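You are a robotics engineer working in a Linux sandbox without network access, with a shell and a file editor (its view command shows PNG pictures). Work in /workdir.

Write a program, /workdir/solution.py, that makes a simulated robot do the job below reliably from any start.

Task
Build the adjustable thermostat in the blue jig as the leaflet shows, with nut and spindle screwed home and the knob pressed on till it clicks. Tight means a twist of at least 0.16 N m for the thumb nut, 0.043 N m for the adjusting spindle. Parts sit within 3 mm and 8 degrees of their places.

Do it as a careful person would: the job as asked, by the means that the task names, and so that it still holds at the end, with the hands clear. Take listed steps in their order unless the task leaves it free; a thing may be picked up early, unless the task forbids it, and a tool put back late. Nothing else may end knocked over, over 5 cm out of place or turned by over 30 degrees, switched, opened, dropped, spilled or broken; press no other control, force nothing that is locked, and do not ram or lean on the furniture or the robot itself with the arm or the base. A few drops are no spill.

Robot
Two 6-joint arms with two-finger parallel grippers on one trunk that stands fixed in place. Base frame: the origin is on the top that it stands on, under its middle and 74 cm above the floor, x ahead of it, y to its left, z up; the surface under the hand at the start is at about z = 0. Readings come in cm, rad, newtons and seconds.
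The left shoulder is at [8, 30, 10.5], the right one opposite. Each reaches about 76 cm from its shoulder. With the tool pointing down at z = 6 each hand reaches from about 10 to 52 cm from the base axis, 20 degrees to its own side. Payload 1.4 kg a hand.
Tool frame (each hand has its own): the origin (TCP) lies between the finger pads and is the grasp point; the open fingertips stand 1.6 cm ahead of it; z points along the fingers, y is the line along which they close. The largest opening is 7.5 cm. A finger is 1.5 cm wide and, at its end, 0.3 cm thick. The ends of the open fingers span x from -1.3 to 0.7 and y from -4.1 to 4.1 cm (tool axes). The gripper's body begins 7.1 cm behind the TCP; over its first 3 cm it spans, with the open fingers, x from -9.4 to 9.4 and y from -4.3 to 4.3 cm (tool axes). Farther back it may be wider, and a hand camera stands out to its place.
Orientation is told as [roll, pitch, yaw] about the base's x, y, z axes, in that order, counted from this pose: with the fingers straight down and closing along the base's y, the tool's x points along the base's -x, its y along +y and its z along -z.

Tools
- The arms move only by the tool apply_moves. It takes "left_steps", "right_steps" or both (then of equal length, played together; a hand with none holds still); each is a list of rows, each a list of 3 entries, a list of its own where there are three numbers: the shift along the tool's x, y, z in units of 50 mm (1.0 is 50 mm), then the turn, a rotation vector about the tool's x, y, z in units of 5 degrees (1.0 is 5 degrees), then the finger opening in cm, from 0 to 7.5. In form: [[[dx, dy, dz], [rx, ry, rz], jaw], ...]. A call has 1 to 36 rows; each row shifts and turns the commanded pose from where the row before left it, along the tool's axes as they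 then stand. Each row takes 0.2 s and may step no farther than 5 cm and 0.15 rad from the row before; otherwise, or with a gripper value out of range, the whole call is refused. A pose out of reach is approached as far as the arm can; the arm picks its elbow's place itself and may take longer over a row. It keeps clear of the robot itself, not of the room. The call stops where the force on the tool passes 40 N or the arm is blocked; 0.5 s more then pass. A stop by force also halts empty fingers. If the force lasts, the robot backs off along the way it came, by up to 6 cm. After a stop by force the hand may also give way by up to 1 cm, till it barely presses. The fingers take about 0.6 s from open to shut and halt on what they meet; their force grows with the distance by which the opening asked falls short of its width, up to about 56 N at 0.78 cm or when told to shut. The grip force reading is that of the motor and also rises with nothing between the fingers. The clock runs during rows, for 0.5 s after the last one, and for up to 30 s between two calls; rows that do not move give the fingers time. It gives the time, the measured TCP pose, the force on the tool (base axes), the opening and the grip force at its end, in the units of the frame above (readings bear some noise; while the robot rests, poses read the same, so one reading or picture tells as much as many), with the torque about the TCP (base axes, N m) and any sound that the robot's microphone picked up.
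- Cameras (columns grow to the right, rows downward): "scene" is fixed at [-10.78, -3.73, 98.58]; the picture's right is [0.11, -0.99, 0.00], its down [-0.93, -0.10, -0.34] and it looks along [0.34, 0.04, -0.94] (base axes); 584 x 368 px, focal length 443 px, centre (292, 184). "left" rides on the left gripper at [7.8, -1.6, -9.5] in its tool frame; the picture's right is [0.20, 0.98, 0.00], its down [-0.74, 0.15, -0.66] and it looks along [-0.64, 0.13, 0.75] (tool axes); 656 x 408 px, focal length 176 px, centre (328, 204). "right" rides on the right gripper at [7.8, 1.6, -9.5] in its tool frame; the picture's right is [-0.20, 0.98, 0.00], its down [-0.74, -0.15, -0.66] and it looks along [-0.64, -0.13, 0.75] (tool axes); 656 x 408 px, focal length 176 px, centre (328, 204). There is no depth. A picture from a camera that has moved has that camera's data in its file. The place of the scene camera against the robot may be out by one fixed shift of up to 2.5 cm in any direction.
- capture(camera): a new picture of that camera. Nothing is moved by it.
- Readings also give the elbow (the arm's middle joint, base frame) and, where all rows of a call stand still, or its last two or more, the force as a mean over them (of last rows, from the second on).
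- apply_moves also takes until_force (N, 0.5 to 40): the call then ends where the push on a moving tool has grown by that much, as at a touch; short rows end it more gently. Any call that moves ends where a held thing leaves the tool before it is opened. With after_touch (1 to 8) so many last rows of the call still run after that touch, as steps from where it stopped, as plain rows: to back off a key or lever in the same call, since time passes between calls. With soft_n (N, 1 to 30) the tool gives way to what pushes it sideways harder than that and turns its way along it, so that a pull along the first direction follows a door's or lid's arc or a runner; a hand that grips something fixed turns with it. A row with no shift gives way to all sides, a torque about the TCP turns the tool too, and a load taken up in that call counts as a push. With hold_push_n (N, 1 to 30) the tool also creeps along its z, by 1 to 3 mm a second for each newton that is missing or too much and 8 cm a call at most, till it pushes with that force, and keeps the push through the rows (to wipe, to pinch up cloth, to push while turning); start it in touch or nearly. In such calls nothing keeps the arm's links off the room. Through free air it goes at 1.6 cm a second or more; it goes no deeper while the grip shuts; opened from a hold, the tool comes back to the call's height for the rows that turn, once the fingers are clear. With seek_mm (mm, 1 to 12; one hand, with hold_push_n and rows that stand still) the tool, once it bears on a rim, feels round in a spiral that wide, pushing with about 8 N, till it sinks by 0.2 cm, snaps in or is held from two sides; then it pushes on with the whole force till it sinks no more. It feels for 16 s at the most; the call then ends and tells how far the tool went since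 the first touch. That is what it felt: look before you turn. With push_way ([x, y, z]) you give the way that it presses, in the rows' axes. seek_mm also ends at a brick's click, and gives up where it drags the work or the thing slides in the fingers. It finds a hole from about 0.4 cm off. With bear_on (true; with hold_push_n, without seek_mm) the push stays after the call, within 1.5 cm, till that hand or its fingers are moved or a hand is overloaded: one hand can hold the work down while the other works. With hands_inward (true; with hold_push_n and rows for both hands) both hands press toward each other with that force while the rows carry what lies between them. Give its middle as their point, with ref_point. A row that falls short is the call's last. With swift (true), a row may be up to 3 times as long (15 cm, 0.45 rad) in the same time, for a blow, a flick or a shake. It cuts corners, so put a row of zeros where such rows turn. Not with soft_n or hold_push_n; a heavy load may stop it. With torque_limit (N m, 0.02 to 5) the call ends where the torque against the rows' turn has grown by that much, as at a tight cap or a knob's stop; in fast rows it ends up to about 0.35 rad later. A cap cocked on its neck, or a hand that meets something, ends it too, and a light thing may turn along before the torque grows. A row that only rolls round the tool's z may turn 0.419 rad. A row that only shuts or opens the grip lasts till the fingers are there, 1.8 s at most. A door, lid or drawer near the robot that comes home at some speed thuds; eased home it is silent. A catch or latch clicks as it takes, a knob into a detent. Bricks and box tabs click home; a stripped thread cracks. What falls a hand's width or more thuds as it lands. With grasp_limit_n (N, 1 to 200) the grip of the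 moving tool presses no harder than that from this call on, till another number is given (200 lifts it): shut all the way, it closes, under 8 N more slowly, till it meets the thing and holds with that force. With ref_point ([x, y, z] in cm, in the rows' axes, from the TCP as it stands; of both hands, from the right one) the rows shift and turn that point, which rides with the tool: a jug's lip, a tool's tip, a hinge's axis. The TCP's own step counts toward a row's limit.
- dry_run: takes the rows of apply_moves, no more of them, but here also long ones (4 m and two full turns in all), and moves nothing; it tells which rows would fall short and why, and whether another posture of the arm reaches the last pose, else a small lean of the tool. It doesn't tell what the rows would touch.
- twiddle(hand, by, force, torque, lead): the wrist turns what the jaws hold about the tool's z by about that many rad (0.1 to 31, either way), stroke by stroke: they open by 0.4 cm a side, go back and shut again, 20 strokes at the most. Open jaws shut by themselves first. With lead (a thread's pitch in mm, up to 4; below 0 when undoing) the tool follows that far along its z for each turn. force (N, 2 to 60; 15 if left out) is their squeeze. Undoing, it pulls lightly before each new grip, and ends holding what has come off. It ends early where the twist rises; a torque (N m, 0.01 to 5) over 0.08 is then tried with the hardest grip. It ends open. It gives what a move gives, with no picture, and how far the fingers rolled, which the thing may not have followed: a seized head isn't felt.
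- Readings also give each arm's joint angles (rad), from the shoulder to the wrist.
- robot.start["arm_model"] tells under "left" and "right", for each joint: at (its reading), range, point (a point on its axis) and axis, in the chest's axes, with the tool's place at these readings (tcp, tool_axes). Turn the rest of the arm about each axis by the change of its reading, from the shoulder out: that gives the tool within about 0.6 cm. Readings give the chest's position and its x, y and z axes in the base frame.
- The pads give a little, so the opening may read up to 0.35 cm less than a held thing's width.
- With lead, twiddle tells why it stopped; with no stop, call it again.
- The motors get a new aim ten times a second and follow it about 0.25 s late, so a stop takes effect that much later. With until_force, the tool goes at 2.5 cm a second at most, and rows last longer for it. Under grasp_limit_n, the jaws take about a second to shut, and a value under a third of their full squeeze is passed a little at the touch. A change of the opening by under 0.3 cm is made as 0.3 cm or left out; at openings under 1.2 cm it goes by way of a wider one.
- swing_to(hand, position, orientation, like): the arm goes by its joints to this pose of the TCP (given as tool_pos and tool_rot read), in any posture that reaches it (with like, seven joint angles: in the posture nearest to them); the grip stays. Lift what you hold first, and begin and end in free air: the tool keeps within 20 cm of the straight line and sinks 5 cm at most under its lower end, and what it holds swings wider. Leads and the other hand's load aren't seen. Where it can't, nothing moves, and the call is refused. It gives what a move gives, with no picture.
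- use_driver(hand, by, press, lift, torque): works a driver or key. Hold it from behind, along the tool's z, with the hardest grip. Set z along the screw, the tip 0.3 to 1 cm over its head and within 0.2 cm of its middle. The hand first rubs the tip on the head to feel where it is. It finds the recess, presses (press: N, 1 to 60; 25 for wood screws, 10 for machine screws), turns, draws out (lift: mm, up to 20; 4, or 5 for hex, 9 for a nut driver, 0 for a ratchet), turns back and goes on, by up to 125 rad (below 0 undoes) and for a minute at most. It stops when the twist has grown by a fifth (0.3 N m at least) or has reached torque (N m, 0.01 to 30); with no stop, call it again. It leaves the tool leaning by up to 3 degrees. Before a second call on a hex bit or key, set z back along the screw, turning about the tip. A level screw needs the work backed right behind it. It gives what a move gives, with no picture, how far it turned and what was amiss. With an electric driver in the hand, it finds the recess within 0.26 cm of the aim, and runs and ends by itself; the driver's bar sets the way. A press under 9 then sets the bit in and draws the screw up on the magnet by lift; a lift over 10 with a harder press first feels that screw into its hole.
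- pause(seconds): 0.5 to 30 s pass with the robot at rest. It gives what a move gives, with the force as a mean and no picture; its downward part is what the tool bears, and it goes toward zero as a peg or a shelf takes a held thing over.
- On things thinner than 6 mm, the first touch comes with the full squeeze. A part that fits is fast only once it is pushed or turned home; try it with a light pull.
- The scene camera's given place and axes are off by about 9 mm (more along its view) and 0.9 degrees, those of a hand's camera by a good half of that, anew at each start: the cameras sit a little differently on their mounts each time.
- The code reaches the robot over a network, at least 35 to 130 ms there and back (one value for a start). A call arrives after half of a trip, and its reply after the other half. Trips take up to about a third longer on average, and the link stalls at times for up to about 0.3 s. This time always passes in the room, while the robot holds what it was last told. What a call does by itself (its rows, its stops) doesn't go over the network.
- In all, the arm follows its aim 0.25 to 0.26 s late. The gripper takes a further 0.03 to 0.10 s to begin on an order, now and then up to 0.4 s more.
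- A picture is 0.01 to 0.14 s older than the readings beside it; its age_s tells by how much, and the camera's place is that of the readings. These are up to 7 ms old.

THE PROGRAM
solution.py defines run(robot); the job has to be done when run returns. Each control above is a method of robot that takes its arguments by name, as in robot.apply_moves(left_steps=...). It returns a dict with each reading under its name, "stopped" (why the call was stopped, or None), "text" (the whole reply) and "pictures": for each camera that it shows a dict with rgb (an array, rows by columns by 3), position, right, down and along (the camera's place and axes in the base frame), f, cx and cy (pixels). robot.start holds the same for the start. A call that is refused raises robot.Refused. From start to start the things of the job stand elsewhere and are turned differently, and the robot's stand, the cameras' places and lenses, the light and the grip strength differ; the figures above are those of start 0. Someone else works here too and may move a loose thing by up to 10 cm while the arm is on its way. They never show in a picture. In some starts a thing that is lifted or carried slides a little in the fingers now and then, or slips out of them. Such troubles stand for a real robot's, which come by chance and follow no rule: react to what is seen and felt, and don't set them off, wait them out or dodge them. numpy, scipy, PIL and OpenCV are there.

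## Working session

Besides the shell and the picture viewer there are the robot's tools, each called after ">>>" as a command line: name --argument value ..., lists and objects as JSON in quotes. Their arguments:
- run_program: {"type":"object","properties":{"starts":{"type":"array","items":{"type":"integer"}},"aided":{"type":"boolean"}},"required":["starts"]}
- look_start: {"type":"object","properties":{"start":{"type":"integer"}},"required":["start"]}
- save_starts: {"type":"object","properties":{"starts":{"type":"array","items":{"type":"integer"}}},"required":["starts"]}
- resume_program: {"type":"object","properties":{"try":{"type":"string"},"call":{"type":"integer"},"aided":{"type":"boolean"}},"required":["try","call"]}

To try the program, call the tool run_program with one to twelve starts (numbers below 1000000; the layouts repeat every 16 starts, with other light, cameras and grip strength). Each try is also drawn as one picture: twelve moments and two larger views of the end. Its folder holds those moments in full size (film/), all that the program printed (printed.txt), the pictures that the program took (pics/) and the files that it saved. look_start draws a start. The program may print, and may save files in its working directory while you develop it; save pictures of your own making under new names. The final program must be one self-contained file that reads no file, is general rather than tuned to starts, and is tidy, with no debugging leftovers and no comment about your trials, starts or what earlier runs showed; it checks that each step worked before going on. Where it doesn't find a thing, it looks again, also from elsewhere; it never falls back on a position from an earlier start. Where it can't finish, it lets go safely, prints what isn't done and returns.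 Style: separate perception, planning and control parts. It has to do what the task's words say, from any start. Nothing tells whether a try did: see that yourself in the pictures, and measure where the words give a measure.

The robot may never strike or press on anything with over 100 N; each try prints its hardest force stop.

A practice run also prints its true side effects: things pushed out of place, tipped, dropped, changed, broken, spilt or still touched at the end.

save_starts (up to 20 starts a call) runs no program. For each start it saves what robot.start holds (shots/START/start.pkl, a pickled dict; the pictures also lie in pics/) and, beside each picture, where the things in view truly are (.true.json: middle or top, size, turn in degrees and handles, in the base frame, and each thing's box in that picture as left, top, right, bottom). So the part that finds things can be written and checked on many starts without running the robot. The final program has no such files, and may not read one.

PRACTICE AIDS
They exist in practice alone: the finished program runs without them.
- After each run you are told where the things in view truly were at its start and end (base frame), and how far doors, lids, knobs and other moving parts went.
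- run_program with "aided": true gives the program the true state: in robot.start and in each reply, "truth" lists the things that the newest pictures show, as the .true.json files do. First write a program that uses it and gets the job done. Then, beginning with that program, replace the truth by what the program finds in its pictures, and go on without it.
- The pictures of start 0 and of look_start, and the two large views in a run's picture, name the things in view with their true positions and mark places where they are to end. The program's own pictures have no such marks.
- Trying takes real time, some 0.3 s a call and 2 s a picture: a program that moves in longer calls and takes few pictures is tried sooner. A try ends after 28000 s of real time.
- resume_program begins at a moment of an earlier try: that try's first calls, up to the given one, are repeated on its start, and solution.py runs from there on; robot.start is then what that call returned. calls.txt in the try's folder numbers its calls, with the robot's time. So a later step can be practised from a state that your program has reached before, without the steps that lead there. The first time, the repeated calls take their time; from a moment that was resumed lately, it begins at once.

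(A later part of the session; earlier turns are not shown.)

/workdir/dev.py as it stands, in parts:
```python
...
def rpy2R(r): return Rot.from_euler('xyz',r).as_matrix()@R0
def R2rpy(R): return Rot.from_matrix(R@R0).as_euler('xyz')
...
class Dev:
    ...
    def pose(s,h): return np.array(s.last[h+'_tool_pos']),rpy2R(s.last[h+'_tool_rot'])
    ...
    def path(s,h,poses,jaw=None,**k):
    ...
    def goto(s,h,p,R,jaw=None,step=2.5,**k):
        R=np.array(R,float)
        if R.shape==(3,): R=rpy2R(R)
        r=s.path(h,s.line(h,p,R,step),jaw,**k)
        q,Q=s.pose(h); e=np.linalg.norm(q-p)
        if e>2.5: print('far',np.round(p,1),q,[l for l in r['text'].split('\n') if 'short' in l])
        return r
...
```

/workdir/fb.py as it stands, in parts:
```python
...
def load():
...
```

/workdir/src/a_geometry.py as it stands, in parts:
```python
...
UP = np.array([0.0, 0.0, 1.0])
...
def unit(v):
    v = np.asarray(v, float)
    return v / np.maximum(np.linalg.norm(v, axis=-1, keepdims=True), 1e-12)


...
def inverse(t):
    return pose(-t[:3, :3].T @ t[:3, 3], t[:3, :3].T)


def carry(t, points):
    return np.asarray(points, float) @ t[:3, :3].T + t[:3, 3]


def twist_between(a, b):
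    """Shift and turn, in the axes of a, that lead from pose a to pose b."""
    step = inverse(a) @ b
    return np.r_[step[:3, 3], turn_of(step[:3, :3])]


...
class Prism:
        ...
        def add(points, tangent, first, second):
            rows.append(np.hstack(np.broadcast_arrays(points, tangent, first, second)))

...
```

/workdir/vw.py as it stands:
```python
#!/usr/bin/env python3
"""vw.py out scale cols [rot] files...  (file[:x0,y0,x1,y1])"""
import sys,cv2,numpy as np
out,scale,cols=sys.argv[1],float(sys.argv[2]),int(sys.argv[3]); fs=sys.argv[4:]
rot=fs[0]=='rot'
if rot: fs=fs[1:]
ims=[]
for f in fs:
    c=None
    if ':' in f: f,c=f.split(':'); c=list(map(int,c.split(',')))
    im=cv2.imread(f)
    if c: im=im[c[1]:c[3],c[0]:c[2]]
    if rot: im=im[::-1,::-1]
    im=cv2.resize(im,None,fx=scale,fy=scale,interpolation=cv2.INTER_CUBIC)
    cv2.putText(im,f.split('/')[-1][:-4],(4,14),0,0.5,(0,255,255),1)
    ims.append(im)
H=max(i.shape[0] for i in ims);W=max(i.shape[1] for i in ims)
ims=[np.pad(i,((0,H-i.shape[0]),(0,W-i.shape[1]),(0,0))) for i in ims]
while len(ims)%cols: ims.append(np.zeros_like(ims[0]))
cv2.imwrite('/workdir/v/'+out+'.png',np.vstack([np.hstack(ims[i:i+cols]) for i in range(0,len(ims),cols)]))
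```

View /workdir/v/leaf1.png

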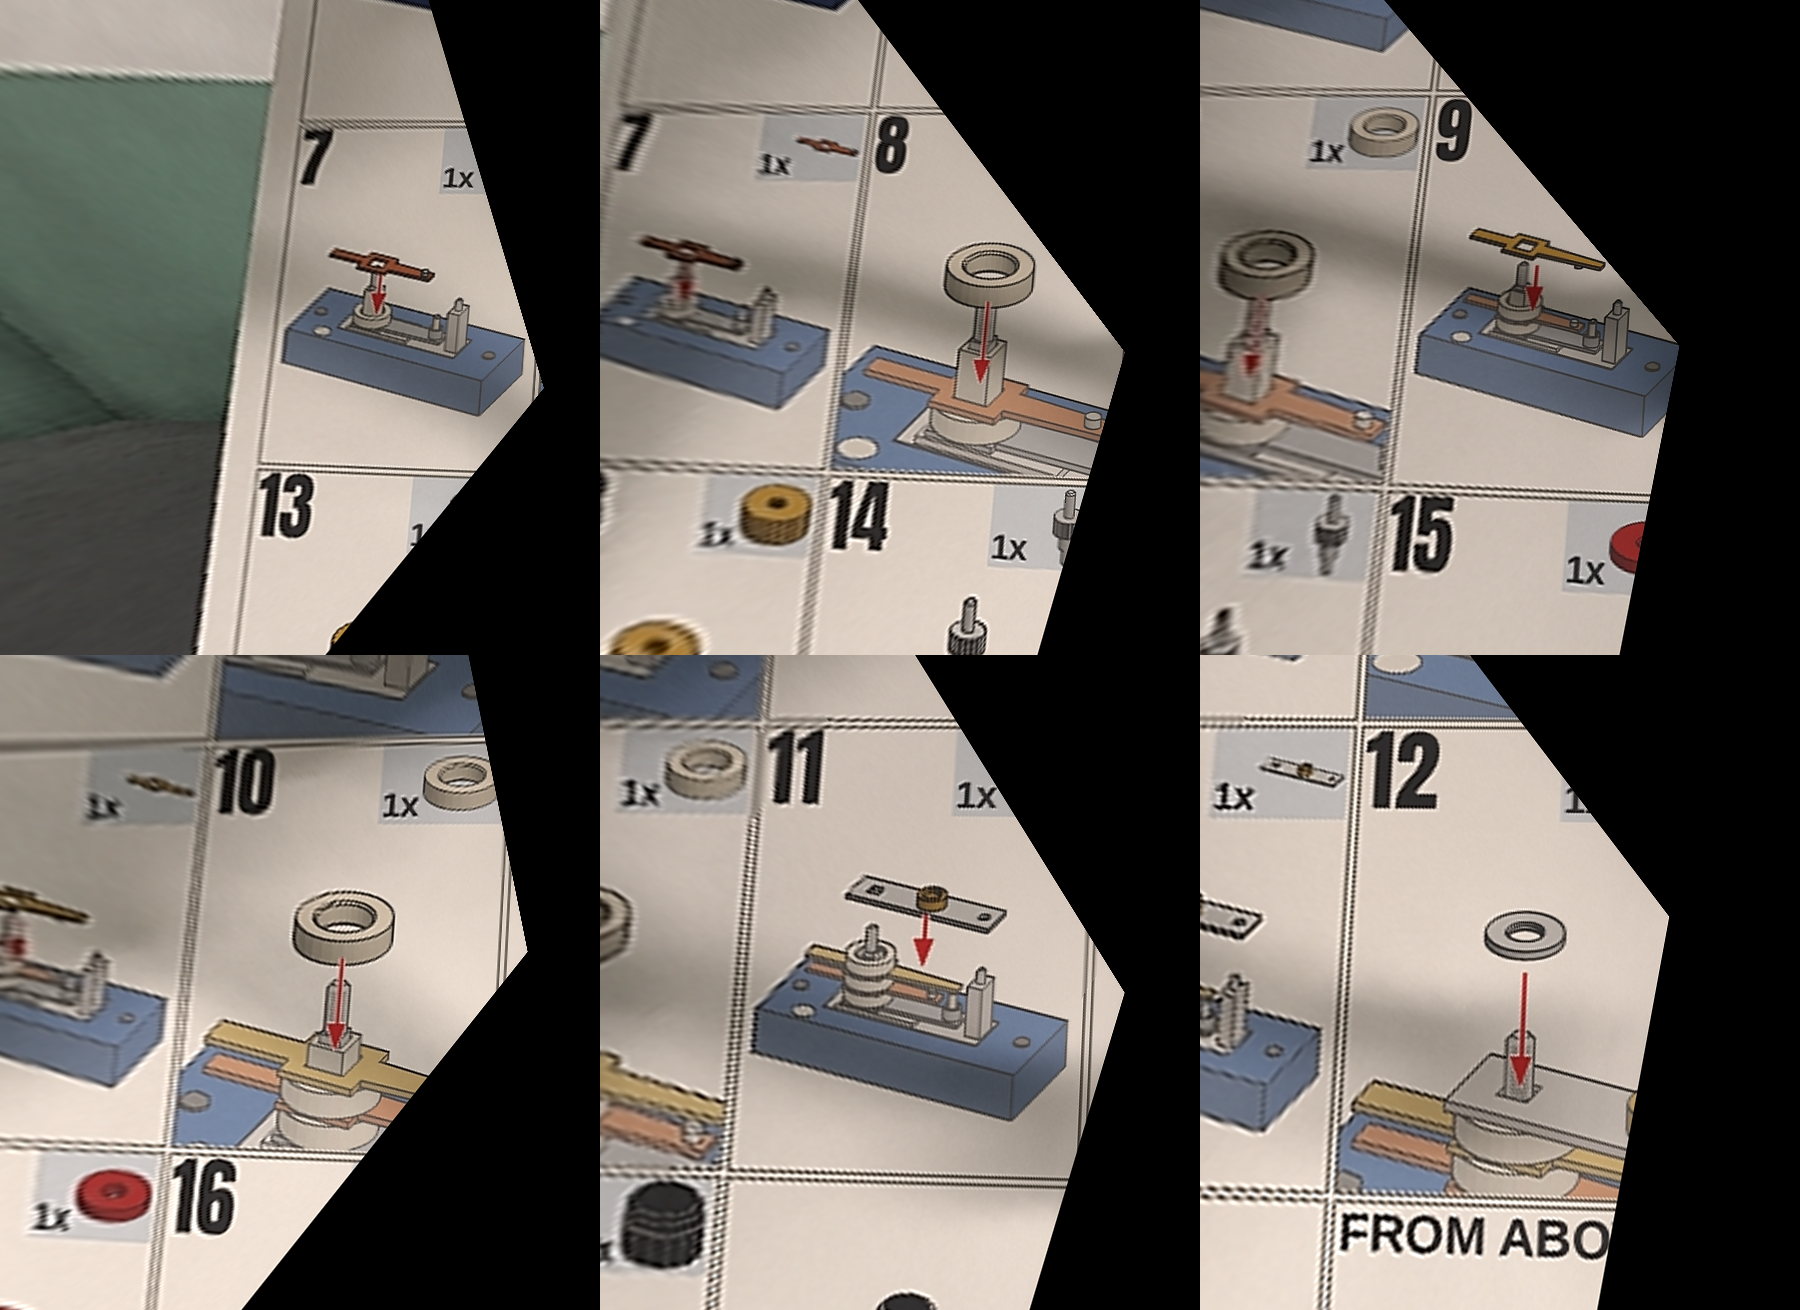

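```bash
cd /workdir && ./vw.py a 1.3 2 rot runs/005_start0/pics/004_left.png runs/005_start0/pics/019_left.png runs/005_start0/pics/036_left.png runs/005_start0/pics/056_left.png; cat runs/008_start0/printed.txt | head -50; cat runs/005_start0/calls.txt | head -12; python3 -c "
import pickle
s=pickle.load(open('shots/0/start.pkl','rb'));print(s.keys());print(s['arm_model']['left']);print(s['text'][:1500])"; cat shots/0/pics/000_scene.true.json | head -60
```

```text
dec 2 [-0.5  5.4  1.7 -0.1  1.3 -0.5] [-0.3  0.7 -2. ] [1.4, -0.6, 0.3] [0.03, 0.04, 0.03]
dec 2 [-1.   3.8  2.5 -0.1  1.9 -1. ] [-0.3  1.  -1.7] [-0.2, -0.8, 0.0] [0.0, 0.02, 0.0]
dec 2 [-1.3  5.3  1.2 -1.   1.1 -1.3] [ 0.1  0.7 -1.9] [-0.1, 0.2, -0.6] [0.02, -0.01, 0.05]
dec 2 [ 0.9  5.7 -0.8  1.5  0.5  0.9] [-0.4 -0.  -1.5] [0.0, 0.1, 0.2] [-0.04, 0.05, -0.02]
dec 2 [ 0.4  6.1  1.3 -1.9  1.1  0.4] [-0.1  0.1 -2.2] [-1.1, 0.7, -1.8] [-0.01, -0.02, 0.03]
dec 2 [-2.2  2.3  4.9 -1.1  1.9 -0.2] [-0.4  1.5 -1.8] [-1.7, 0.9, -1.8] [-0.01, 0.01, 0.03]
dec 2 [-0.9  3.6  0.4 -0.   2.2 -0.9] [ 0.2  0.7 -1.2] [-0.6, 1.7, -1.0] [0.01, -0.03, 0.0]
dec 2 [-1.   2.5  5.  -5.3  3.3  1. ] [ 0.3  0.8 -2.1] [-0.1, 0.4, -0.1] [0.02, -0.03, 0.01]
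dec 9 [-1.   7.9 -1.7 -1.5  1.6 -1. ] [ 0.8  0.2 -2.1] [-0.3, 0.2, -0.6] [0.03, -0.02, -0.01]
dec 9 [-0.6  5.2  6.  -4.2  1.3  0.4] [-0.5  0.8 -3. ] [0.3, 0.6, -1.0] [0.02, 0.03, 0.0]
dec 9 [-0.7  6.   3.6 -3.3  0.5  0.3] [-0.2  0.5 -2.7] [1.5, 0.0, 0.7] [0.01, 0.0, -0.01]
dec 9 [-1.4  5.5 -0.5  1.4  0.5 -1.4] [ 0.   0.7 -1.5] [-1.1, 0.4, 0.2] [-0.03, -0.02, 0.04]
dec 9 [0.2 6.4 0.3 1.4 3.  0.2] [-0.3  0.7 -2. ] [1.5, -1.6, -0.4] [-0.01, 0.03, -0.01]
dec 9 [-0.9  6.8 -2.9  2.2  1.9 -0.9] [ 0.4  0.5 -1.4] [-1.3, 0.2, -1.2] [-0.01, -0.04, 0.03]
dec 9 [-0.1  5.7  1.5  0.1  3.5  3.9] [-0.2  0.7 -2.1] [-1.3, 0.5, -0.6] [-0.04, -0.05, -0.01]
dec 9 [-0.6  2.3  3.3 -0.   4.7  1.4] [-0.3  1.3 -1.5] [-0.8, 0.8, -0.7] [-0.02, -0.03, 0.02]
pause [-0.6  3.2  3.8  1.   3.  -0.6] [-0.8  1.4 -1.8]
pause [-1.7  2.1  4.9  1.1  3.   0.3] [-0.8  1.8 -1.7]
pause [-0.7 -2.1 10.3  1.1  4.6  1.3] [-2.   2.5 -1.6]
pause [0.4 3.8 3.8 3.3 3.5 2.4] [-1.4  1.4 -1.9]
still [1.8 1.5 0.8 4.4 6.3 3.9] [-0.9  1.  -0.6]
still [ 2.8 -2.3 10.8  1.2  1.8  2.7] [-3.1  1.3 -1.6]
still [3.  0.4 6.5 4.  3.5 3. ] [-2.6  1.2 -1.4]
still [0.  0.8 4.7 2.  5.7 3. ] [-1.   1.7 -1.3]
pulse 1 0 [-0.2 -1.2  0.6  0.   2.1 -3.   1.8  0.2  1.  -0.5 -0.6 -0.2] other [ 0.  -0.2 -0.1  0.3 -0.   1.8]
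pulse 1 1 [ -0.4  -0.6   1.1  -1.1   1.1  -1.7   3.8  -3.    7.  -14.4  15.9 -29.4] other [ 0.1  0.   0.2 -1.5 -0.8  0.1]
pulse 1 2 [ -2.   -6.8   0.7  -0.4   5.2   0.4   2.6 -11.1   7.2  -4.5  20.  -23.6] other [-0.1  0.3  0.   1.1 -0.6 -0. ]
pulse 1 3 [  3.   -0.8   5.7  -5.    5.8  -6.2   7.4 -12.   11.9  -8.7  12.5 -16.9] other [-1.1  1.  -1.3  0.  -0.4  1. ]
pulse 1 4 [ -0.5   0.    0.   -1.9   1.9  -3.6   4.7  -4.7   6.4  -9.2   9.2 -11.1] other [-1.5  3.  -4.2  3.3  0.  -0.6]
pulse 1 5 [ -0.4   0.    0.4   0.8   0.   -4.2   5.4  -3.4   4.8  -7.6  11.9 -13.1] other [ 0.9  0.4 -0.5  0.6  0.9  0. ]
pulse 3 0 [-0.2 -1.5  2.6 -0.6 -0.4 -0.5  0.5 -0.8  2.7 -3.1  7.9 -9.1] other [ 0.  -0.5  1.  -0.6 -0.   0.9]
pulse 3 1 [  0.6  -1.1   5.5  -9.4  16.3 -23.9  32.  -40.1  46.6 -45.3  44.6 -43.6] other [ 2.2  0.  -2.  -1.3  0.6  0.5]
pulse 3 2 [ -0.   -7.3  21.5 -10.8  14.3 -17.1  11.7 -22.1  23.1 -26.1  29.6 -29.3] other [-1.5  1.   0.  -0.5  0.3  0.7]
pulse 3 3 [ 10.2  -7.9   5.6 -11.4  12.2 -14.   15.6 -11.5  15.4 -21.8  22.9 -26.1] other [ 1.  -1.4  2.3  0.   0.3  0.1]
pulse 3 4 [  1.1  -6.4  13.  -11.4  12.5 -17.   16.7 -18.3  19.4 -22.5  25.2 -25.2] other [ 0.1 -0.4  0.4 -0.4  0.  -0. ]
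pulse 3 5 [  1.3  -0.3   6.9  -9.9  11.8 -14.5  15.1 -21.9  26.4 -25.2  26.6 -26.7] other [ 0.3 -0.9  2.4 -2.2 -0.5  0. ]
1 7.8 s apply_moves
2 9.0 s apply_moves
3 9.0 s capture
4 16.8 s apply_moves
5 20.2 s apply_moves
6 20.3 s capture
7 27.1 s apply_moves
8 27.1 s capture
9 34.9 s apply_moves
10 36.1 s apply_moves
11 36.2 s capture
12 44.0 s apply_moves
dict_keys(['stopped', 'text', 'time', 'left_tool_pos', 'left_tool_rot', 'left_ft_force', 'left_wrist_torque', 'left_finger_gap', 'left_grasp_force', 'left_joint angles', 'left_elbow', 'right_tool_pos', 'right_tool_rot', 'right_ft_force', 'right_wrist_torque', 'right_finger_gap', 'right_grasp_force', 'right_joint angles', 'right_elbow', 'chest position', 'chest axes', 'pictures', 'arm_model'])
{'at': [0.00942, 0.44052, 0.0, 1.32837, 1.38422, 1.56067, 0.01344], 'range': [[-2.58309, 3.01942], [-1.53589, 2.05949], [0.0, 0.0], [0.03491, 3.05433], [-1.53589, 1.53589], [0.03491, 3.10669], [-2.05949, 2.05949]], 'point': [[6.0, 30.0, -4.09], [8.0, 29.98, 0.0], [8.0, 29.98, 0.0], [19.26, 29.87, 23.88], [44.46, 29.64, 24.95], [48.32, 29.6, 17.5], [44.33, 29.61, 14.02]], 'axis': [[0.0, 0.0, -1.0], [0.0093, 1.0, 0.0], [0.0, 0.0, 0.0], [0.0093, 1.0, 0.0], [0.0093, 1.0, 0.0], [0.9999, -0.0093, -0.0114], [0.0115, 0.0101, 0.9999]], 'slides': [False, False, False, False, False, False, False], 'tcp': [39.78, 29.46, 0.97], 'tool_axes': [[-0.9999, -0.0041, 0.0115], [-0.0042, 0.9999, -0.01], [-0.0115, -0.0101, -0.9999]]}
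time: 0.0
left_tool_pos: [39.77, 29.46, 11.48]
left_tool_rot: [-0.01, 0.012, 0.003]
left_ft_force: [-0.5, 0.4, 0.3]
left_wrist_torque: [-0.03, -0.01, -0.02]
left_finger_gap: 7.5
left_grasp_force: 0.0
left_joint angles: [0.009, 0.44, 0.0, 1.328, 1.384, 1.56, 0.014]
left_elbow: [19.3, 29.9, 34.42]
right_tool_pos: [39.8, -29.43, 12.21]
right_tool_rot: [0.012, 0.019, -0.009]
right_ft_force: [0.3, -1.4, -0.3]
right_wrist_torque: [0.02, -0.03, 0.01]
right_finger_gap: 7.5
right_grasp_force: 0.0
right_joint angles: [0.009, 0.45, 0.0, 1.285, 1.426, 1.557, 0.016]
right_elbow: [19.5, -29.9, 34.3]
chest position: [0.02, -0.0, 10.5]
chest axes: [[1.0, 0.0, 0.0], [0.0, 1.0, 0.0], [0.0, 0.0, 1.0]]
{"time_s": 0.0, "things": [{"name": "thermostat bracket", "centre": [39.5, 21.9, 2.1], "size": [7.4, 2.2, 4.2], "yaw": 18.0, "tilt": 0, "foot_top_z": [0.0, 4.2], "box": [197, 94, 211, 127]}, {"name": "bimetal strip", "centre": [25.4, 30.6, 1.8], "size": [5.5, 1.8, 0.7], "yaw": -95.0, "tilt": 0, "foot_top_z": [1.4, 2.1], "box": [144, 155, 169, 164]}, {"name": "ceramic push pin", "centre": [41.7, 2.5, 0.7], "size": [0.4, 0.4, 1.3], "yaw": 40.0, "tilt": 0, "foot_top_z": [0.0, 1.3]}, {"name": "ceramic spacer", "centre": [31.2, -9.3, 1.9], "size": [2.2, 2.2, 0.6], "yaw": -90.0, "tilt": 0, "foot_top_z": [1.6, 2.2], "box": [323, 147, 333, 156]}, {"name": "copper contact blade", "centre": [30.6, 30.4, 1.6], "size": [6.5, 1.8, 0.4], "yaw": -86.0, "tilt": 0, "foot_top_z": [1.4, 1.8], "box": [148, 137, 175, 144]}, {"name": "ceramic spacer", "centre": [25.5, -8.9, 2.7], "size": [2.2, 2.2, 0.6], "yaw": -93.0, "tilt": 0, "foot_top_z": [2.4, 3.0], "box": [321, 168, 330, 178]}, {"name": "brass contact blade", "centre": [35.0, 31.1, 1.4], "size": [7.4, 1.8, 0.4], "yaw": -91.0, "tilt": 0, "foot_top_z": [1.1, 1.6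], "box": [147, 120, 178, 127]}, {"name": "ceramic spacer", "centre": [25.5, -13.4, 2.7], "size": [2.2, 2.2, 0.6], "yaw": -90.0, "tilt": 0, "foot_top_z": [2.4, 3.0], "box": [340, 170, 350, 180]}, {"name": "steel bridge", "centre": [39.8, 31.7, 1.8], "size": [7.0, 1.8, 0.7], "yaw": -88.0, "tilt": 0, "foot_top_z": [1.4, 2.1], "box": [149, 102, 179, 110]}, {"name": "washer", "centre": [34.1, -5.9, 1.7], "size": [1.4, 1.4, 0.2], "yaw": -85.0, "tilt": 0, "foot_top_z": [1.6, 1.8]}, {"name": "red stop ring", "centre": [30.3, -13.4, 2.6], "size": [2.4, 2.4, 0.4], "yaw": -90.0, "tilt": 0, "foot_top_z": [2.4, 2.8], "box": [341, 150, 351, 161]}, {"name": "thumb nut", "centre": [30.7, 19.0, 0.6], "size": [2.4, 2.4, 1.2], "yaw": -135.0, "tilt": 0, "foot_top_z": [0.0, 1.2], "box": [204, 140, 215, 151]}, {"name": "adjusting spindle", "centre": [37.9, 6.4, 0.9], "size": [1.8, 1.8, 4.7], "yaw": 70.0, "tilt": 90, "foot_top_z": [0.0, 1.8], "box": [257, 118, 274, 127]}, {"name": "black knob", "centre": [15.3, -11.0, 0.9], "size": [2.6, 2.6, 1.7], "yaw": -88.0, "tilt": 0, "foot_top_z": [0.0, 1.7], "box": [325, 213, 337, 225]}, {"name": "stiff-lead thermostat", "centre": [37.6, -31.2, 4.7], "size": [3.0, 1.8, 9.4], "yaw": -84.0, "tilt": 0, "foot_top_z": [0.0, 9.4], "box": [413, 120, 431, 142]}, {"name": "stiff-lead thermostat", "centre": [37.6, -37.3, 4.7], "size": [3.0, 1.8, 9.4], "yaw": -103.0, "tilt": 0, "foot_top_z": [0.0, 9.4]}]}
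```

View /workdir/v/a.png

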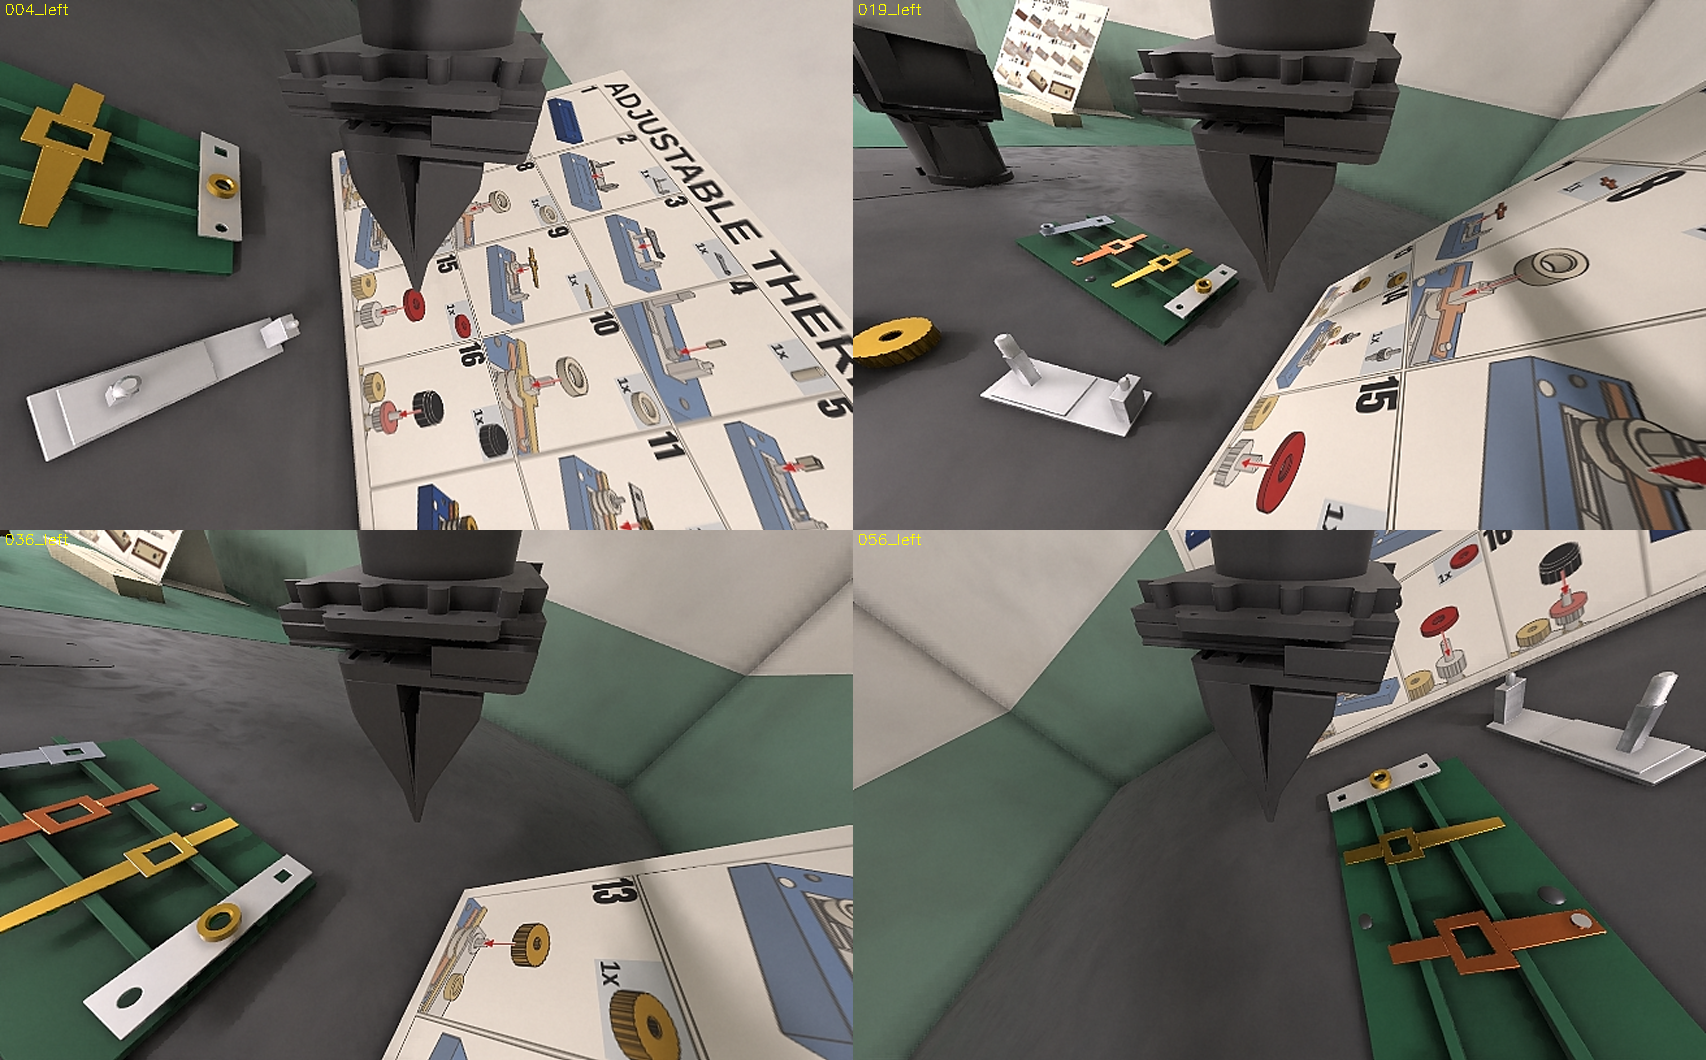

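```bash
cd /workdir && python3 - <<'E'
import json,glob,numpy as np
for k in range(16):
    T={}
    for f in glob.glob(f'shots/{k}/pics/*.true.json'):
        for t in json.load(open(f))['things']:
            T[(t['name'],tuple(t['centre']))]=t
    s=[]
    for (n,c),t in sorted(T.items()):
        if n.split()[-1] in('bracket','pin','tube','nut','spindle','knob'): s.append(f"{n.split()[-1]}({c[0]:.0f},{c[1]:.0f}{','+str(int(t['yaw'])) if n.split()[-1] in('bracket','spindle') else ''})")
        if n.startswith('steel bridge'): s.append(f"[bridge {c[0]:.0f},{c[1]:.0f}]")
    print(k,' '.join(s))
E
```

```text
0 spindle(38,6,70) knob(15,-11) pin(42,2) [bridge 40,32] bracket(40,22,18) nut(31,19)
1 spindle(33,-33,58) knob(42,-32) pin(38,-8) tube(36,18) [bridge 39,21] bracket(16,1,-23) nut(43,5)
2 spindle(37,-16,143) knob(31,4) pin(37,18) tube(24,16) [bridge 34,25] bracket(12,0,0)
3 spindle(32,15,85) knob(9,13) [bridge 34,26] bracket(42,-24,-58) nut(14,-24)
4 spindle(32,17,108) knob(39,-21) tube(28,-19) [bridge 34,31] bracket(10,12,90) nut(31,4)
5 spindle(39,10,-35) knob(35,-4) [bridge 38,21] bracket(44,-4,-86) nut(23,10)
6 spindle(19,11,-52) knob(33,-6) [bridge 39,22] bracket(42,-9,-61) nut(45,-1)
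7 spindle(16,-24,51) knob(20,-32) pin(37,1) tube(34,14) [bridge 34,22] bracket(12,6,-4) nut(41,-20)
8 spindle(29,11,179) knob(36,3) [bridge 34,25] bracket(37,-8,107) nut(11,14)
9 spindle(37,6,-153) knob(9,0) tube(39,-12) [bridge 34,36] bracket(2,10,148) nut(31,-18)
10 spindle(46,5,-80) knob(36,-8) tube(46,-11) [bridge 38,22] bracket(19,-8,37) nut(35,13)
11 spindle(42,3,46) knob(35,-1) tube(31,-16) [bridge 39,16] bracket(36,-8,36) nut(41,-23)
12 spindle(14,-6,155) knob(34,-25) tube(40,16) [bridge 33,26] bracket(14,14,-22) nut(35,-2)
13 spindle(16,8,73) knob(9,-13) pin(35,12) tube(37,-21) [bridge 34,26] bracket(10,-5,-2) nut(32,-28)
14 spindle(42,-20,5) knob(32,3) pin(27,-36) [bridge 38,21] bracket(39,-5,77) nut(17,-14)
15 knob(42,-15) tube(29,-21) [bridge 34,11] bracket(9,-15,-143) nut(26,-42)
```

```bash
cd /workdir && cat > src/e_kinematics.py <<'E'
from c_fit import *
# =============================================================================
# Control: an arm's kinematics
# =============================================================================

def turns_about(axis, angles):
    """Rotation matrices about one axis, for an array of angles."""
    cross = np.cross(np.eye(3), axis)
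    angles = np.asarray(angles)[..., None, None]
    return np.eye(3) + np.sin(angles) * cross + (1 - np.cos(angles)) * (cross @ cross)


class Kinematics:
    """Base yaw, three parallel pitch joints, wrist bend and wrist roll; all methods take arrays."""
    JOINTS = [0, 1, 3, 4, 5, 6]

    def __init__(self, model, chest):
        self.at, self.range, points, axes = (np.array(model[key], float)[self.JOINTS]
                                             for key in ("at", "range", "point", "axis"))
        self.points, self.axes = points + chest, unit(axes)
        self.tool = pose(np.add(model["tcp"], chest), Rotation.from_matrix(np.transpose(model["tool_axes"])).as_matrix())
        straight = self.at + np.arcsin(self.axes[5] @ self.axes[1]) * np.eye(6)[4]
        self.points, self.axes = self.joints(straight)
        self.tool, self.at = self.tool_pose(straight), straight
        self.wrist = self.points[5] + self.axes[5] * ((self.points[4] - self.points[5]) @ self.axes[5])

    def links(self, q):
        """How each link is displaced from the reference posture."""
        q = np.asarray(q, float)
        result, total = [], np.eye(4)
        for j in range(6):
            step = np.zeros(q.shape[:-1] + (4, 4))
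            step[..., :3, :3] = turns_about(self.axes[j], q[..., j] - self.at[j])
            step[..., :3, 3], step[..., 3, 3] = self.points[j] - step[..., :3, :3] @ self.points[j], 1
            total = total @ step
            result.append(total)
        return np.stack(result, -3)

    def tool_pose(self, q):
        return self.links(q)[..., 5, :, :] @ self.tool

    def joints(self, q):
        """A point on each joint's axis, and the axes."""
        links = self.links(q)
        turned = [np.einsum("...jab,jb->...ja", links[..., :3, :3], v) for v in (self.points, self.axes)]
        return turned[0] + links[..., :3, 3], turned[1]

    def jacobian(self, q, point):
        """Shift of a point on the tool, and its turn, for each joint's turn (base axes)."""
        points, axes = self.joints(q)
        return np.c_[np.cross(axes, point - points), axes].T

    def solve(self, poses):
        """Joint angles for tool poses, and how far they stay from their limits (negative: beyond)."""
        displaced = poses @ inverse(self.tool)
        wrist = displaced[..., :3, :3] @ self.wrist + displaced[..., :3, 3] - self.points[0]
        outward = np.cross(self.axes[1], UP)
        yaw = np.arctan2(wrist @ np.cross(self.axes[0], outward), wrist @ outward)
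        back = turns_about(self.axes[0], -yaw)
        basis = self.axes[[4, 1, 5]]
        m = basis @ back @ displaced[..., :3, :3] @ basis.T
        pitch = np.arctan2(m[..., 0, 2], m[..., 2, 2])
        bend, roll = np.arcsin(np.clip(-m[..., 1, 2], -1, 1)), np.arctan2(m[..., 1, 0], m[..., 1, 1])
        flat = UP + 1j * outward
        shoulder, elbow, knuckle = self.points[1:4] @ flat
        aim = ((back @ wrist[..., None])[..., 0] + self.points[0]) @ flat - shoulder
        aim = aim + np.exp(1j * pitch) * (knuckle - self.wrist @ flat)
        upper, lower = elbow - shoulder, knuckle - elbow
        cosine = (np.abs(aim) ** 2 - abs(upper) ** 2 - abs(lower) ** 2) / (2 * abs(upper * lower))
        fold = np.arccos(np.clip(cosine, -1, 1)) - np.angle(lower / upper)
        lift = np.angle(aim / (upper + np.exp(1j * fold) * lower))
        q = self.at + np.stack([yaw, lift, fold, pitch - lift - fold, bend, roll], -1)
        margin = np.minimum(q - self.range[:, 0], self.range[:, 1] - q).min(-1)
        return q, np.minimum(margin, 0.93 - np.abs(cosine))
E
cat > /tmp/t.py <<'E'
import sys; sys.path[:0]=['/workdir/src','/workdir']
from e_kinematics import *
import pickle,time
from dev import rpy2R
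np.set_printoptions(precision=4,suppress=True,linewidth=150)
L=pickle.load(open('runs/005_start0/log.pkl','rb'))
for h in('left','right'):
    K=Kinematics(L['model'][h],np.array([0,0,10.5])); print(K.axes[[4,1,5]]@K.axes[[4,1,5]].T,K.at,K.wrist,carry(inverse(K.tool),K.wrist))
    q=np.random.uniform(K.range[:,0],K.range[:,1],(2000,6)); q[:,1]=np.random.uniform(0,1.2,2000);q[:,2]=np.random.uniform(.5,1.8,2000);q[:,4]=np.random.uniform(.5,2.5,2000)
    t=time.time();T=K.tool_pose(q);q2,m=K.solve(T);print(time.time()-t); ok=m>0; print(ok.mean(),np.percentile(np.abs(q2-q)[ok],[50,90,99],axis=0))
    E=[]
    for l in L['log']:
        r=l['r'];T=pose(r[h+'_tool_pos'],rpy2R(r[h+'_tool_rot']));E.append(K.solve(T)[0]-np.array(r[h+'_joint angles'])[K.JOINTS])
    print(np.mean(E,0),np.std(E,0))
print([l['r']['chest position'] for l in L['log'][:5]],L['log'][3]['r']['text'])
E
python3 /tmp/t.py
```

```text
[[ 1. -0.  0.]
 [-0.  1.  0.]
 [ 0.  0.  1.]] [0.0094 0.4405 1.3284 1.3842 1.5709 0.0134] [44.3705 29.6456 28.0451] [ -4.4      0.0001 -16.6276]
0.009048223495483398
0.887 [[0.     0.0001 0.0002 0.0001 0.     0.    ]
 [0.0001 0.0003 0.0005 0.0003 0.     0.0001]
 [0.0001 0.0005 0.0011 0.0006 0.0001 0.0001]]
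[0.0002 0.     0.     0.0002 0.0001 0.0001] [0.0008 0.001  0.0014 0.0015 0.0009 0.001 ]
[[ 1. -0. -0.]
 [-0.  1.  0.]
 [-0.  0.  1.]] [0.0078 0.4512 1.2847 1.4256 1.5708 0.0164] [ 44.5099 -29.6969  28.7578] [ -4.3909   0.0014 -16.6302]
0.004210948944091797
0.8875 [[0.     0.0001 0.0001 0.0001 0.     0.    ]
 [0.0001 0.0001 0.0003 0.0002 0.0001 0.0001]
 [0.0001 0.0002 0.0005 0.0003 0.0001 0.0001]]
[-0.0006  0.0013 -0.0004  0.0002 -0.0005  0.0004] [0.0005 0.0011 0.0009 0.0011 0.0004 0.0008]
[[0.02, -0.0, 10.5], [0.02, -0.0, 10.5], [0.02, -0.0, 10.5], [0.02, -0.0, 10.5], [0.02, -0.0, 10.5]] time: 20.2
left_tool_pos: [43.94, 22.71, 9.72]
left_tool_rot: [1.332, -0.23, -0.621]
left_ft_force: [-1.1, 3.0, 0.5]
left_wrist_torque: [-0.09, 0.0, -0.02]
left_finger_gap: 0.0
left_grasp_force: 43.3
left_joint angles: [0.621, 0.496, 0.0, 1.808, 0.607, 2.902, 0.002]
left_elbow: [17.79, 21.49, 33.7]
right_tool_pos: [39.8, -29.4, 12.21]
right_tool_rot: [0.014, 0.019, -0.009]
right_ft_force: [-0.2, 0.0, -0.6]
right_wrist_torque: [0.0, -0.01, -0.03]
right_finger_gap: 7.5
right_grasp_force: 0.0
right_joint angles: [0.009, 0.45, 0.0, 1.285, 1.426, 1.557, 0.016]
right_elbow: [19.5, -29.9, 34.3]
left joints allow a turn about the tool's z of: [2.094, -2.094]
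chest position: [0.02, -0.0, 10.5]
chest axes: [[1.0, 0.0, 0.0], [0.0, 1.0, 0.0], [0.0, 0.0, 1.0]]
```

```bash
cd /workdir && cat > /tmp/t.py <<'E'
import sys; sys.path[:0]=['/workdir/src','/workdir']
from e_kinematics import *
import pickle,time
from dev import rpy2R
np.set_printoptions(precision=1,suppress=True,linewidth=150)
L=pickle.load(open('runs/008_start0/log.pkl','rb'))
for h in('right','left'):
  K=Kinematics(L['model'][h],np.array([0,0,10.5]))
  q0=None
  for l in L['log'][40:58]:
    r=l['r'];T=pose(r[h+'_tool_pos'],rpy2R(r[h+'_tool_rot']));qa=np.array(r[h+'_joint angles'])[K.JOINTS]; q0=qa if q0 is None else q0
    print(r[h+'_tool_pos'],r[h+'_tool_rot'],(qa-q0)*1e3,(K.solve(T)[0]-q0)*1e3)
E
python3 /tmp/t.py; cat runs/008_start0/solution.py
```

```text
[39.79, -29.41, 12.21] [0.014, 0.021, -0.009] [0. 0. 0. 0. 0. 0.] [-0.8  2.2 -1.1  0.5 -0.6  0.2]
[39.79, -29.41, 12.21] [0.014, 0.021, -0.009] [0. 0. 0. 0. 0. 0.] [-0.8  2.2 -1.1  0.5 -0.6  0.2]
[39.79, -29.41, 12.21] [0.014, 0.021, -0.009] [0. 0. 0. 0. 0. 0.] [-0.8  2.2 -1.1  0.5 -0.6  0.2]
[39.79, -29.41, 12.21] [0.014, 0.021, -0.009] [0. 0. 0. 0. 0. 0.] [-0.8  2.2 -1.1  0.5 -0.6  0.2]
[39.79, -29.41, 12.21] [0.014, 0.021, -0.009] [0. 0. 0. 0. 0. 0.] [-0.8  2.2 -1.1  0.5 -0.6  0.2]
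[39.79, -29.41, 12.21] [0.014, 0.021, -0.009] [0. 0. 0. 0. 0. 0.] [-0.8  2.2 -1.1  0.5 -0.6  0.2]
[39.79, -29.41, 12.21] [0.014, 0.021, -0.009] [0. 0. 0. 0. 0. 0.] [-0.8  2.2 -1.1  0.5 -0.6  0.2]
[39.79, -29.41, 12.21] [0.014, 0.021, -0.009] [0. 0. 0. 0. 0. 0.] [-0.8  2.2 -1.1  0.5 -0.6  0.2]
[39.79, -29.41, 12.21] [0.014, 0.021, -0.009] [0. 0. 0. 0. 0. 0.] [-0.8  2.2 -1.1  0.5 -0.6  0.2]
[39.79, -29.41, 12.21] [0.014, 0.021, -0.009] [0. 0. 0. 0. 0. 0.] [-0.8  2.2 -1.1  0.5 -0.6  0.2]
[39.79, -29.41, 12.21] [0.014, 0.021, -0.009] [0. 0. 0. 0. 0. 0.] [-0.8  2.2 -1.1  0.5 -0.6  0.2]
[39.79, -29.41, 12.21] [0.014, 0.021, -0.009] [0. 0. 0. 0. 0. 0.] [-0.8  2.2 -1.1  0.5 -0.6  0.2]
[39.79, -29.41, 12.21] [0.014, 0.021, -0.009] [0. 0. 0. 0. 0. 0.] [-0.8  2.2 -1.1  0.5 -0.6  0.2]
[39.79, -29.41, 12.21] [0.014, 0.021, -0.009] [0. 0. 0. 0. 0. 0.] [-0.8  2.2 -1.1  0.5 -0.6  0.2]
[39.79, -29.41, 12.21] [0.014, 0.021, -0.009] [0. 0. 0. 0. 0. 0.] [-0.8  2.2 -1.1  0.5 -0.6  0.2]
[39.79, -29.41, 12.21] [0.014, 0.021, -0.009] [0. 0. 0. 0. 0. 0.] [-0.8  2.2 -1.1  0.5 -0.6  0.2]
[39.79, -29.41, 12.21] [0.014, 0.021, -0.009] [0. 0. 0. 0. 0. 0.] [-0.8  2.2 -1.1  0.5 -0.6  0.2]
[39.79, -29.41, 12.21] [0.014, 0.021, -0.009] [0. 0. 0. 0. 0. 0.] [-0.8  2.2 -1.1  0.5 -0.6  0.2]
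[30.92, 10.08, 6.96] [0.007, 0.002, 0.002] [0. 0. 0. 0. 0. 0.] [-0.1  0.7 -0.9  0.6 -0.5  0.8]
[30.93, 10.08, 6.96] [0.007, 0.002, 0.002] [0. 0. 0. 0. 0. 0.] [-0.3  1.  -1.4  0.7 -0.5  0.6]
[30.69, 10.13, 6.84] [0.007, 0.007, 0.0] [ 1. -2.  9. -2. -3.  0.] [ 1.2 -2.7  9.3 -2.2 -3.3  0.2]
[30.7, 10.13, 6.84] [0.007, 0.007, 0.0] [ 1. -2.  9. -2. -3.  0.] [ 1.1 -2.4  8.9 -2.1 -3.3 -0. ]
[30.7, 10.12, 6.84] [0.007, 0.007, 0.0] [ 1. -2.  9. -2. -3.  0.] [ 1.3 -2.1  8.6 -2.  -3.3  0.2]
[30.7, 10.12, 6.84] [0.007, 0.007, 0.0] [ 1. -2.  9. -2. -3.  0.] [ 1.3 -2.1  8.6 -2.  -3.3  0.2]
[30.7, 10.12, 6.84] [0.007, 0.007, 0.0] [ 1. -2.  9. -2. -3.  0.] [ 1.3 -2.1  8.6 -2.  -3.3  0.2]
[30.71, 10.12, 6.85] [0.007, 0.007, 0.0] [ 1. -2.  9. -2. -3.  0.] [ 1.2 -1.9  7.9 -1.5 -3.3  0.1]
[30.71, 10.12, 6.85] [0.007, 0.007, 0.0] [ 1. -2.  9. -2. -3.  0.] [ 1.2 -1.9  7.9 -1.5 -3.3  0.1]
[30.71, 10.11, 6.85] [0.007, 0.007, 0.0] [ 1. -2.  7. -2. -3.  0.] [ 1.4 -1.7  7.6 -1.4 -3.3  0.3]
[30.71, 10.11, 6.85] [0.007, 0.007, 0.0] [ 1. -2.  7. -2. -3.  0.] [ 1.4 -1.7  7.6 -1.4 -3.3  0.3]
[30.72, 10.11, 6.85] [0.007, 0.007, 0.0] [ 1. -2.  7. -2. -3.  0.] [ 1.2 -1.4  7.2 -1.3 -3.3  0.1]
[30.72, 10.11, 6.86] [0.007, 0.007, 0.0] [ 1. -2.  7. -2. -3.  0.] [ 1.2 -1.5  6.9 -1.  -3.3  0.1]
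[30.74, 10.12, 6.86] [0.009, 0.007, 0.0] [ 1.  0.  5.  0. -2.  0.] [ 1.5 -0.   4.9  0.7 -1.7  0.4]
[30.74, 10.11, 6.86] [0.009, 0.007, 0.0] [ 1.  0.  5.  0. -2.  0.] [ 1.7  0.2  4.6  0.7 -1.7  0.6]
[30.74, 10.11, 6.86] [0.009, 0.007, 0.0] [ 1.  0.  5.  0. -2.  0.] [ 1.7  0.2  4.6  0.7 -1.7  0.6]
[30.74, 10.11, 6.87] [0.009, 0.007, 0.0] [ 1.  0.  5.  0. -2.  0.] [ 1.7  0.1  4.3  1.1 -1.7  0.6]
[30.74, 10.11, 6.87] [0.009, 0.007, -0.002] [ 1.  0.  5.  0. -2.  0.] [ 1.9  0.3  4.1  1.2 -1.7 -1.2]
import sys; sys.path.insert(0,'/workdir')
from dev import *
np.set_printoptions(precision=1,suppress=True,linewidth=200)
def run(robot):
    D=Dev(robot); K={h:Kin(robot.start['arm_model'][h]) for h in ('left','right')}
    h='left'; k=K[h]
    rq=lambda: k.ik(*D.pose(h),np.array(D.last[h+'_joint angles'])[k.J])[0]
    D.goto(h,[31,10,7],[0,0,0],jaw=7.5)
    q0=k.ik(*D.cmd[h])[0]; band=np.array([8,26,18,18,17,17])*1e-3
    sg=np.array([1,1,-1,1,1,1])
    def dith(q0,amps,hold=2,s=1):
        D.path(h,[k.fk(q0+a*band*sg*s*(-1)**i) for i,a in enumerate(amps) for _ in range(hold)]+[k.fk(q0)])
    A=np.linspace(1.5,.5,17)
    for dec in (2,9):
        D.dec=dec
        for t in range(8):
            dith(q0,A); print('dec',dec,(rq()-q0)*1000,(D.pose(h)[0]-k.fk(q0)[0])*10,D.last['left_ft_force'],D.last['left_wrist_torque'])
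    for t in range(4):
        D.last=robot.pause(seconds=1); dith(q0,A); print('pause',(rq()-q0)*1000,(D.pose(h)[0]-k.fk(q0)[0])*10)
    for t in range(4):
        for i in range(10): D.path(h,[k.fk(q0)])
        dith(q0,A); print('still',(rq()-q0)*1000,(D.pose(h)[0]-k.fk(q0)[0])*10)
    for hold in (1,3):
      for j in range(6):
        dith(q0,A); out=[]
        for a in (.8,1,1.2,1.4,1.6,2):
          for s in (1,-1):
            q=rq(); qc=q0.copy(); qc[j]+=s*a*band[j]; D.path(h,[k.fk(qc)]*hold+[k.fk(q0)]); d=rq()-q; out.append(d[j]*1000); d[j]=0
        print('pulse',hold,j,np.array(out),'other',d*1000)
    D.save()
```

```bash
cd /workdir && cat > solution.py <<'E'
import sys; sys.path[:0]=['/workdir','/workdir/src']
from dev import *
from e_kinematics import *
np.set_printoptions(precision=1,suppress=True,linewidth=200)
def run(robot):
    H=('left','right'); D=Dev(robot); K={h:Kinematics(robot.start['arm_model'][h],np.array([0.02,0,10.5])) for h in H}
    rng=np.random.default_rng(0); band=np.array([8,26,18,18,17,17])*1e-3
    def rq(h): return K[h].solve(pose(*D.pose(h)))[0]
    D.goto('right',[36,-29,15],[0,0,0],jaw=2.0); D.goto('right',[30,-12,12],[0,0,0],jaw=2.0); D.goto('left',[30,16,9],[0,0,-1.2],jaw=2.0)
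    cmd={h:pose(*D.cmd[h]) for h in H}; home={h:K[h].solve(cmd[h])[0] for h in H}; log=[]
    def rows(h,Q):
        out=[]
        for T in K[h].tool_pose(np.array(Q)):
            t=twist_between(cmd[h],T); out.append([(t[:3]/5).tolist(),(np.degrees(t[3:])/5).tolist(),2.0]); cmd[h]=T
        return out
    for k in range(330):
        if k%30==0:
            for h in H:
                q=rq(h); t=time.time(); T=K[h].tool_pose(home[h]); t0=D.last['time']
                D.last=robot.swing_to(hand=h,position=T[:3,3].tolist(),orientation=R2rpy(T[:3,:3]).tolist()); cmd[h]=T
                print('swing',h,(q-home[h])*1e3,(rq(h)-home[h])*1e3,round(time.time()-t,2),round(D.last['time']-t0,2))
        hold=[1,2,3,1,2,6,1,2,3,12][k%10]; q={h:rq(h) for h in H}; steps={}; A={}; rest={}
        for h in H:
            sign=np.where(rng.random(6)<0.5+(home[h]-q[h])/.06,1,-1)
            top={1:2.4,2:1.9,3:1.7,6:1.4,12:1.2}[hold]
            A[h]=sign*band*rng.uniform(.5,top,6)*(rng.random(6)<.6); A[h][0]*=1.5
            rest[h]=np.sign(A[h])*np.maximum(np.abs(A[h])-band*{1:1.1,2:.9,3:.8,6:.7,12:.6}[hold],0)*.7
            steps[h+'_steps']=rows(h,[q[h]+A[h]]*hold+[q[h]+rest[h]])
        D.last=robot.apply_moves(**steps)
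        for h in H: log.append((h,k,hold,A[h],rest[h],rq(h)-q[h]))
    pickle.dump(log,open('pulse.pkl','wb'))
E
```

```text
(no output)
```

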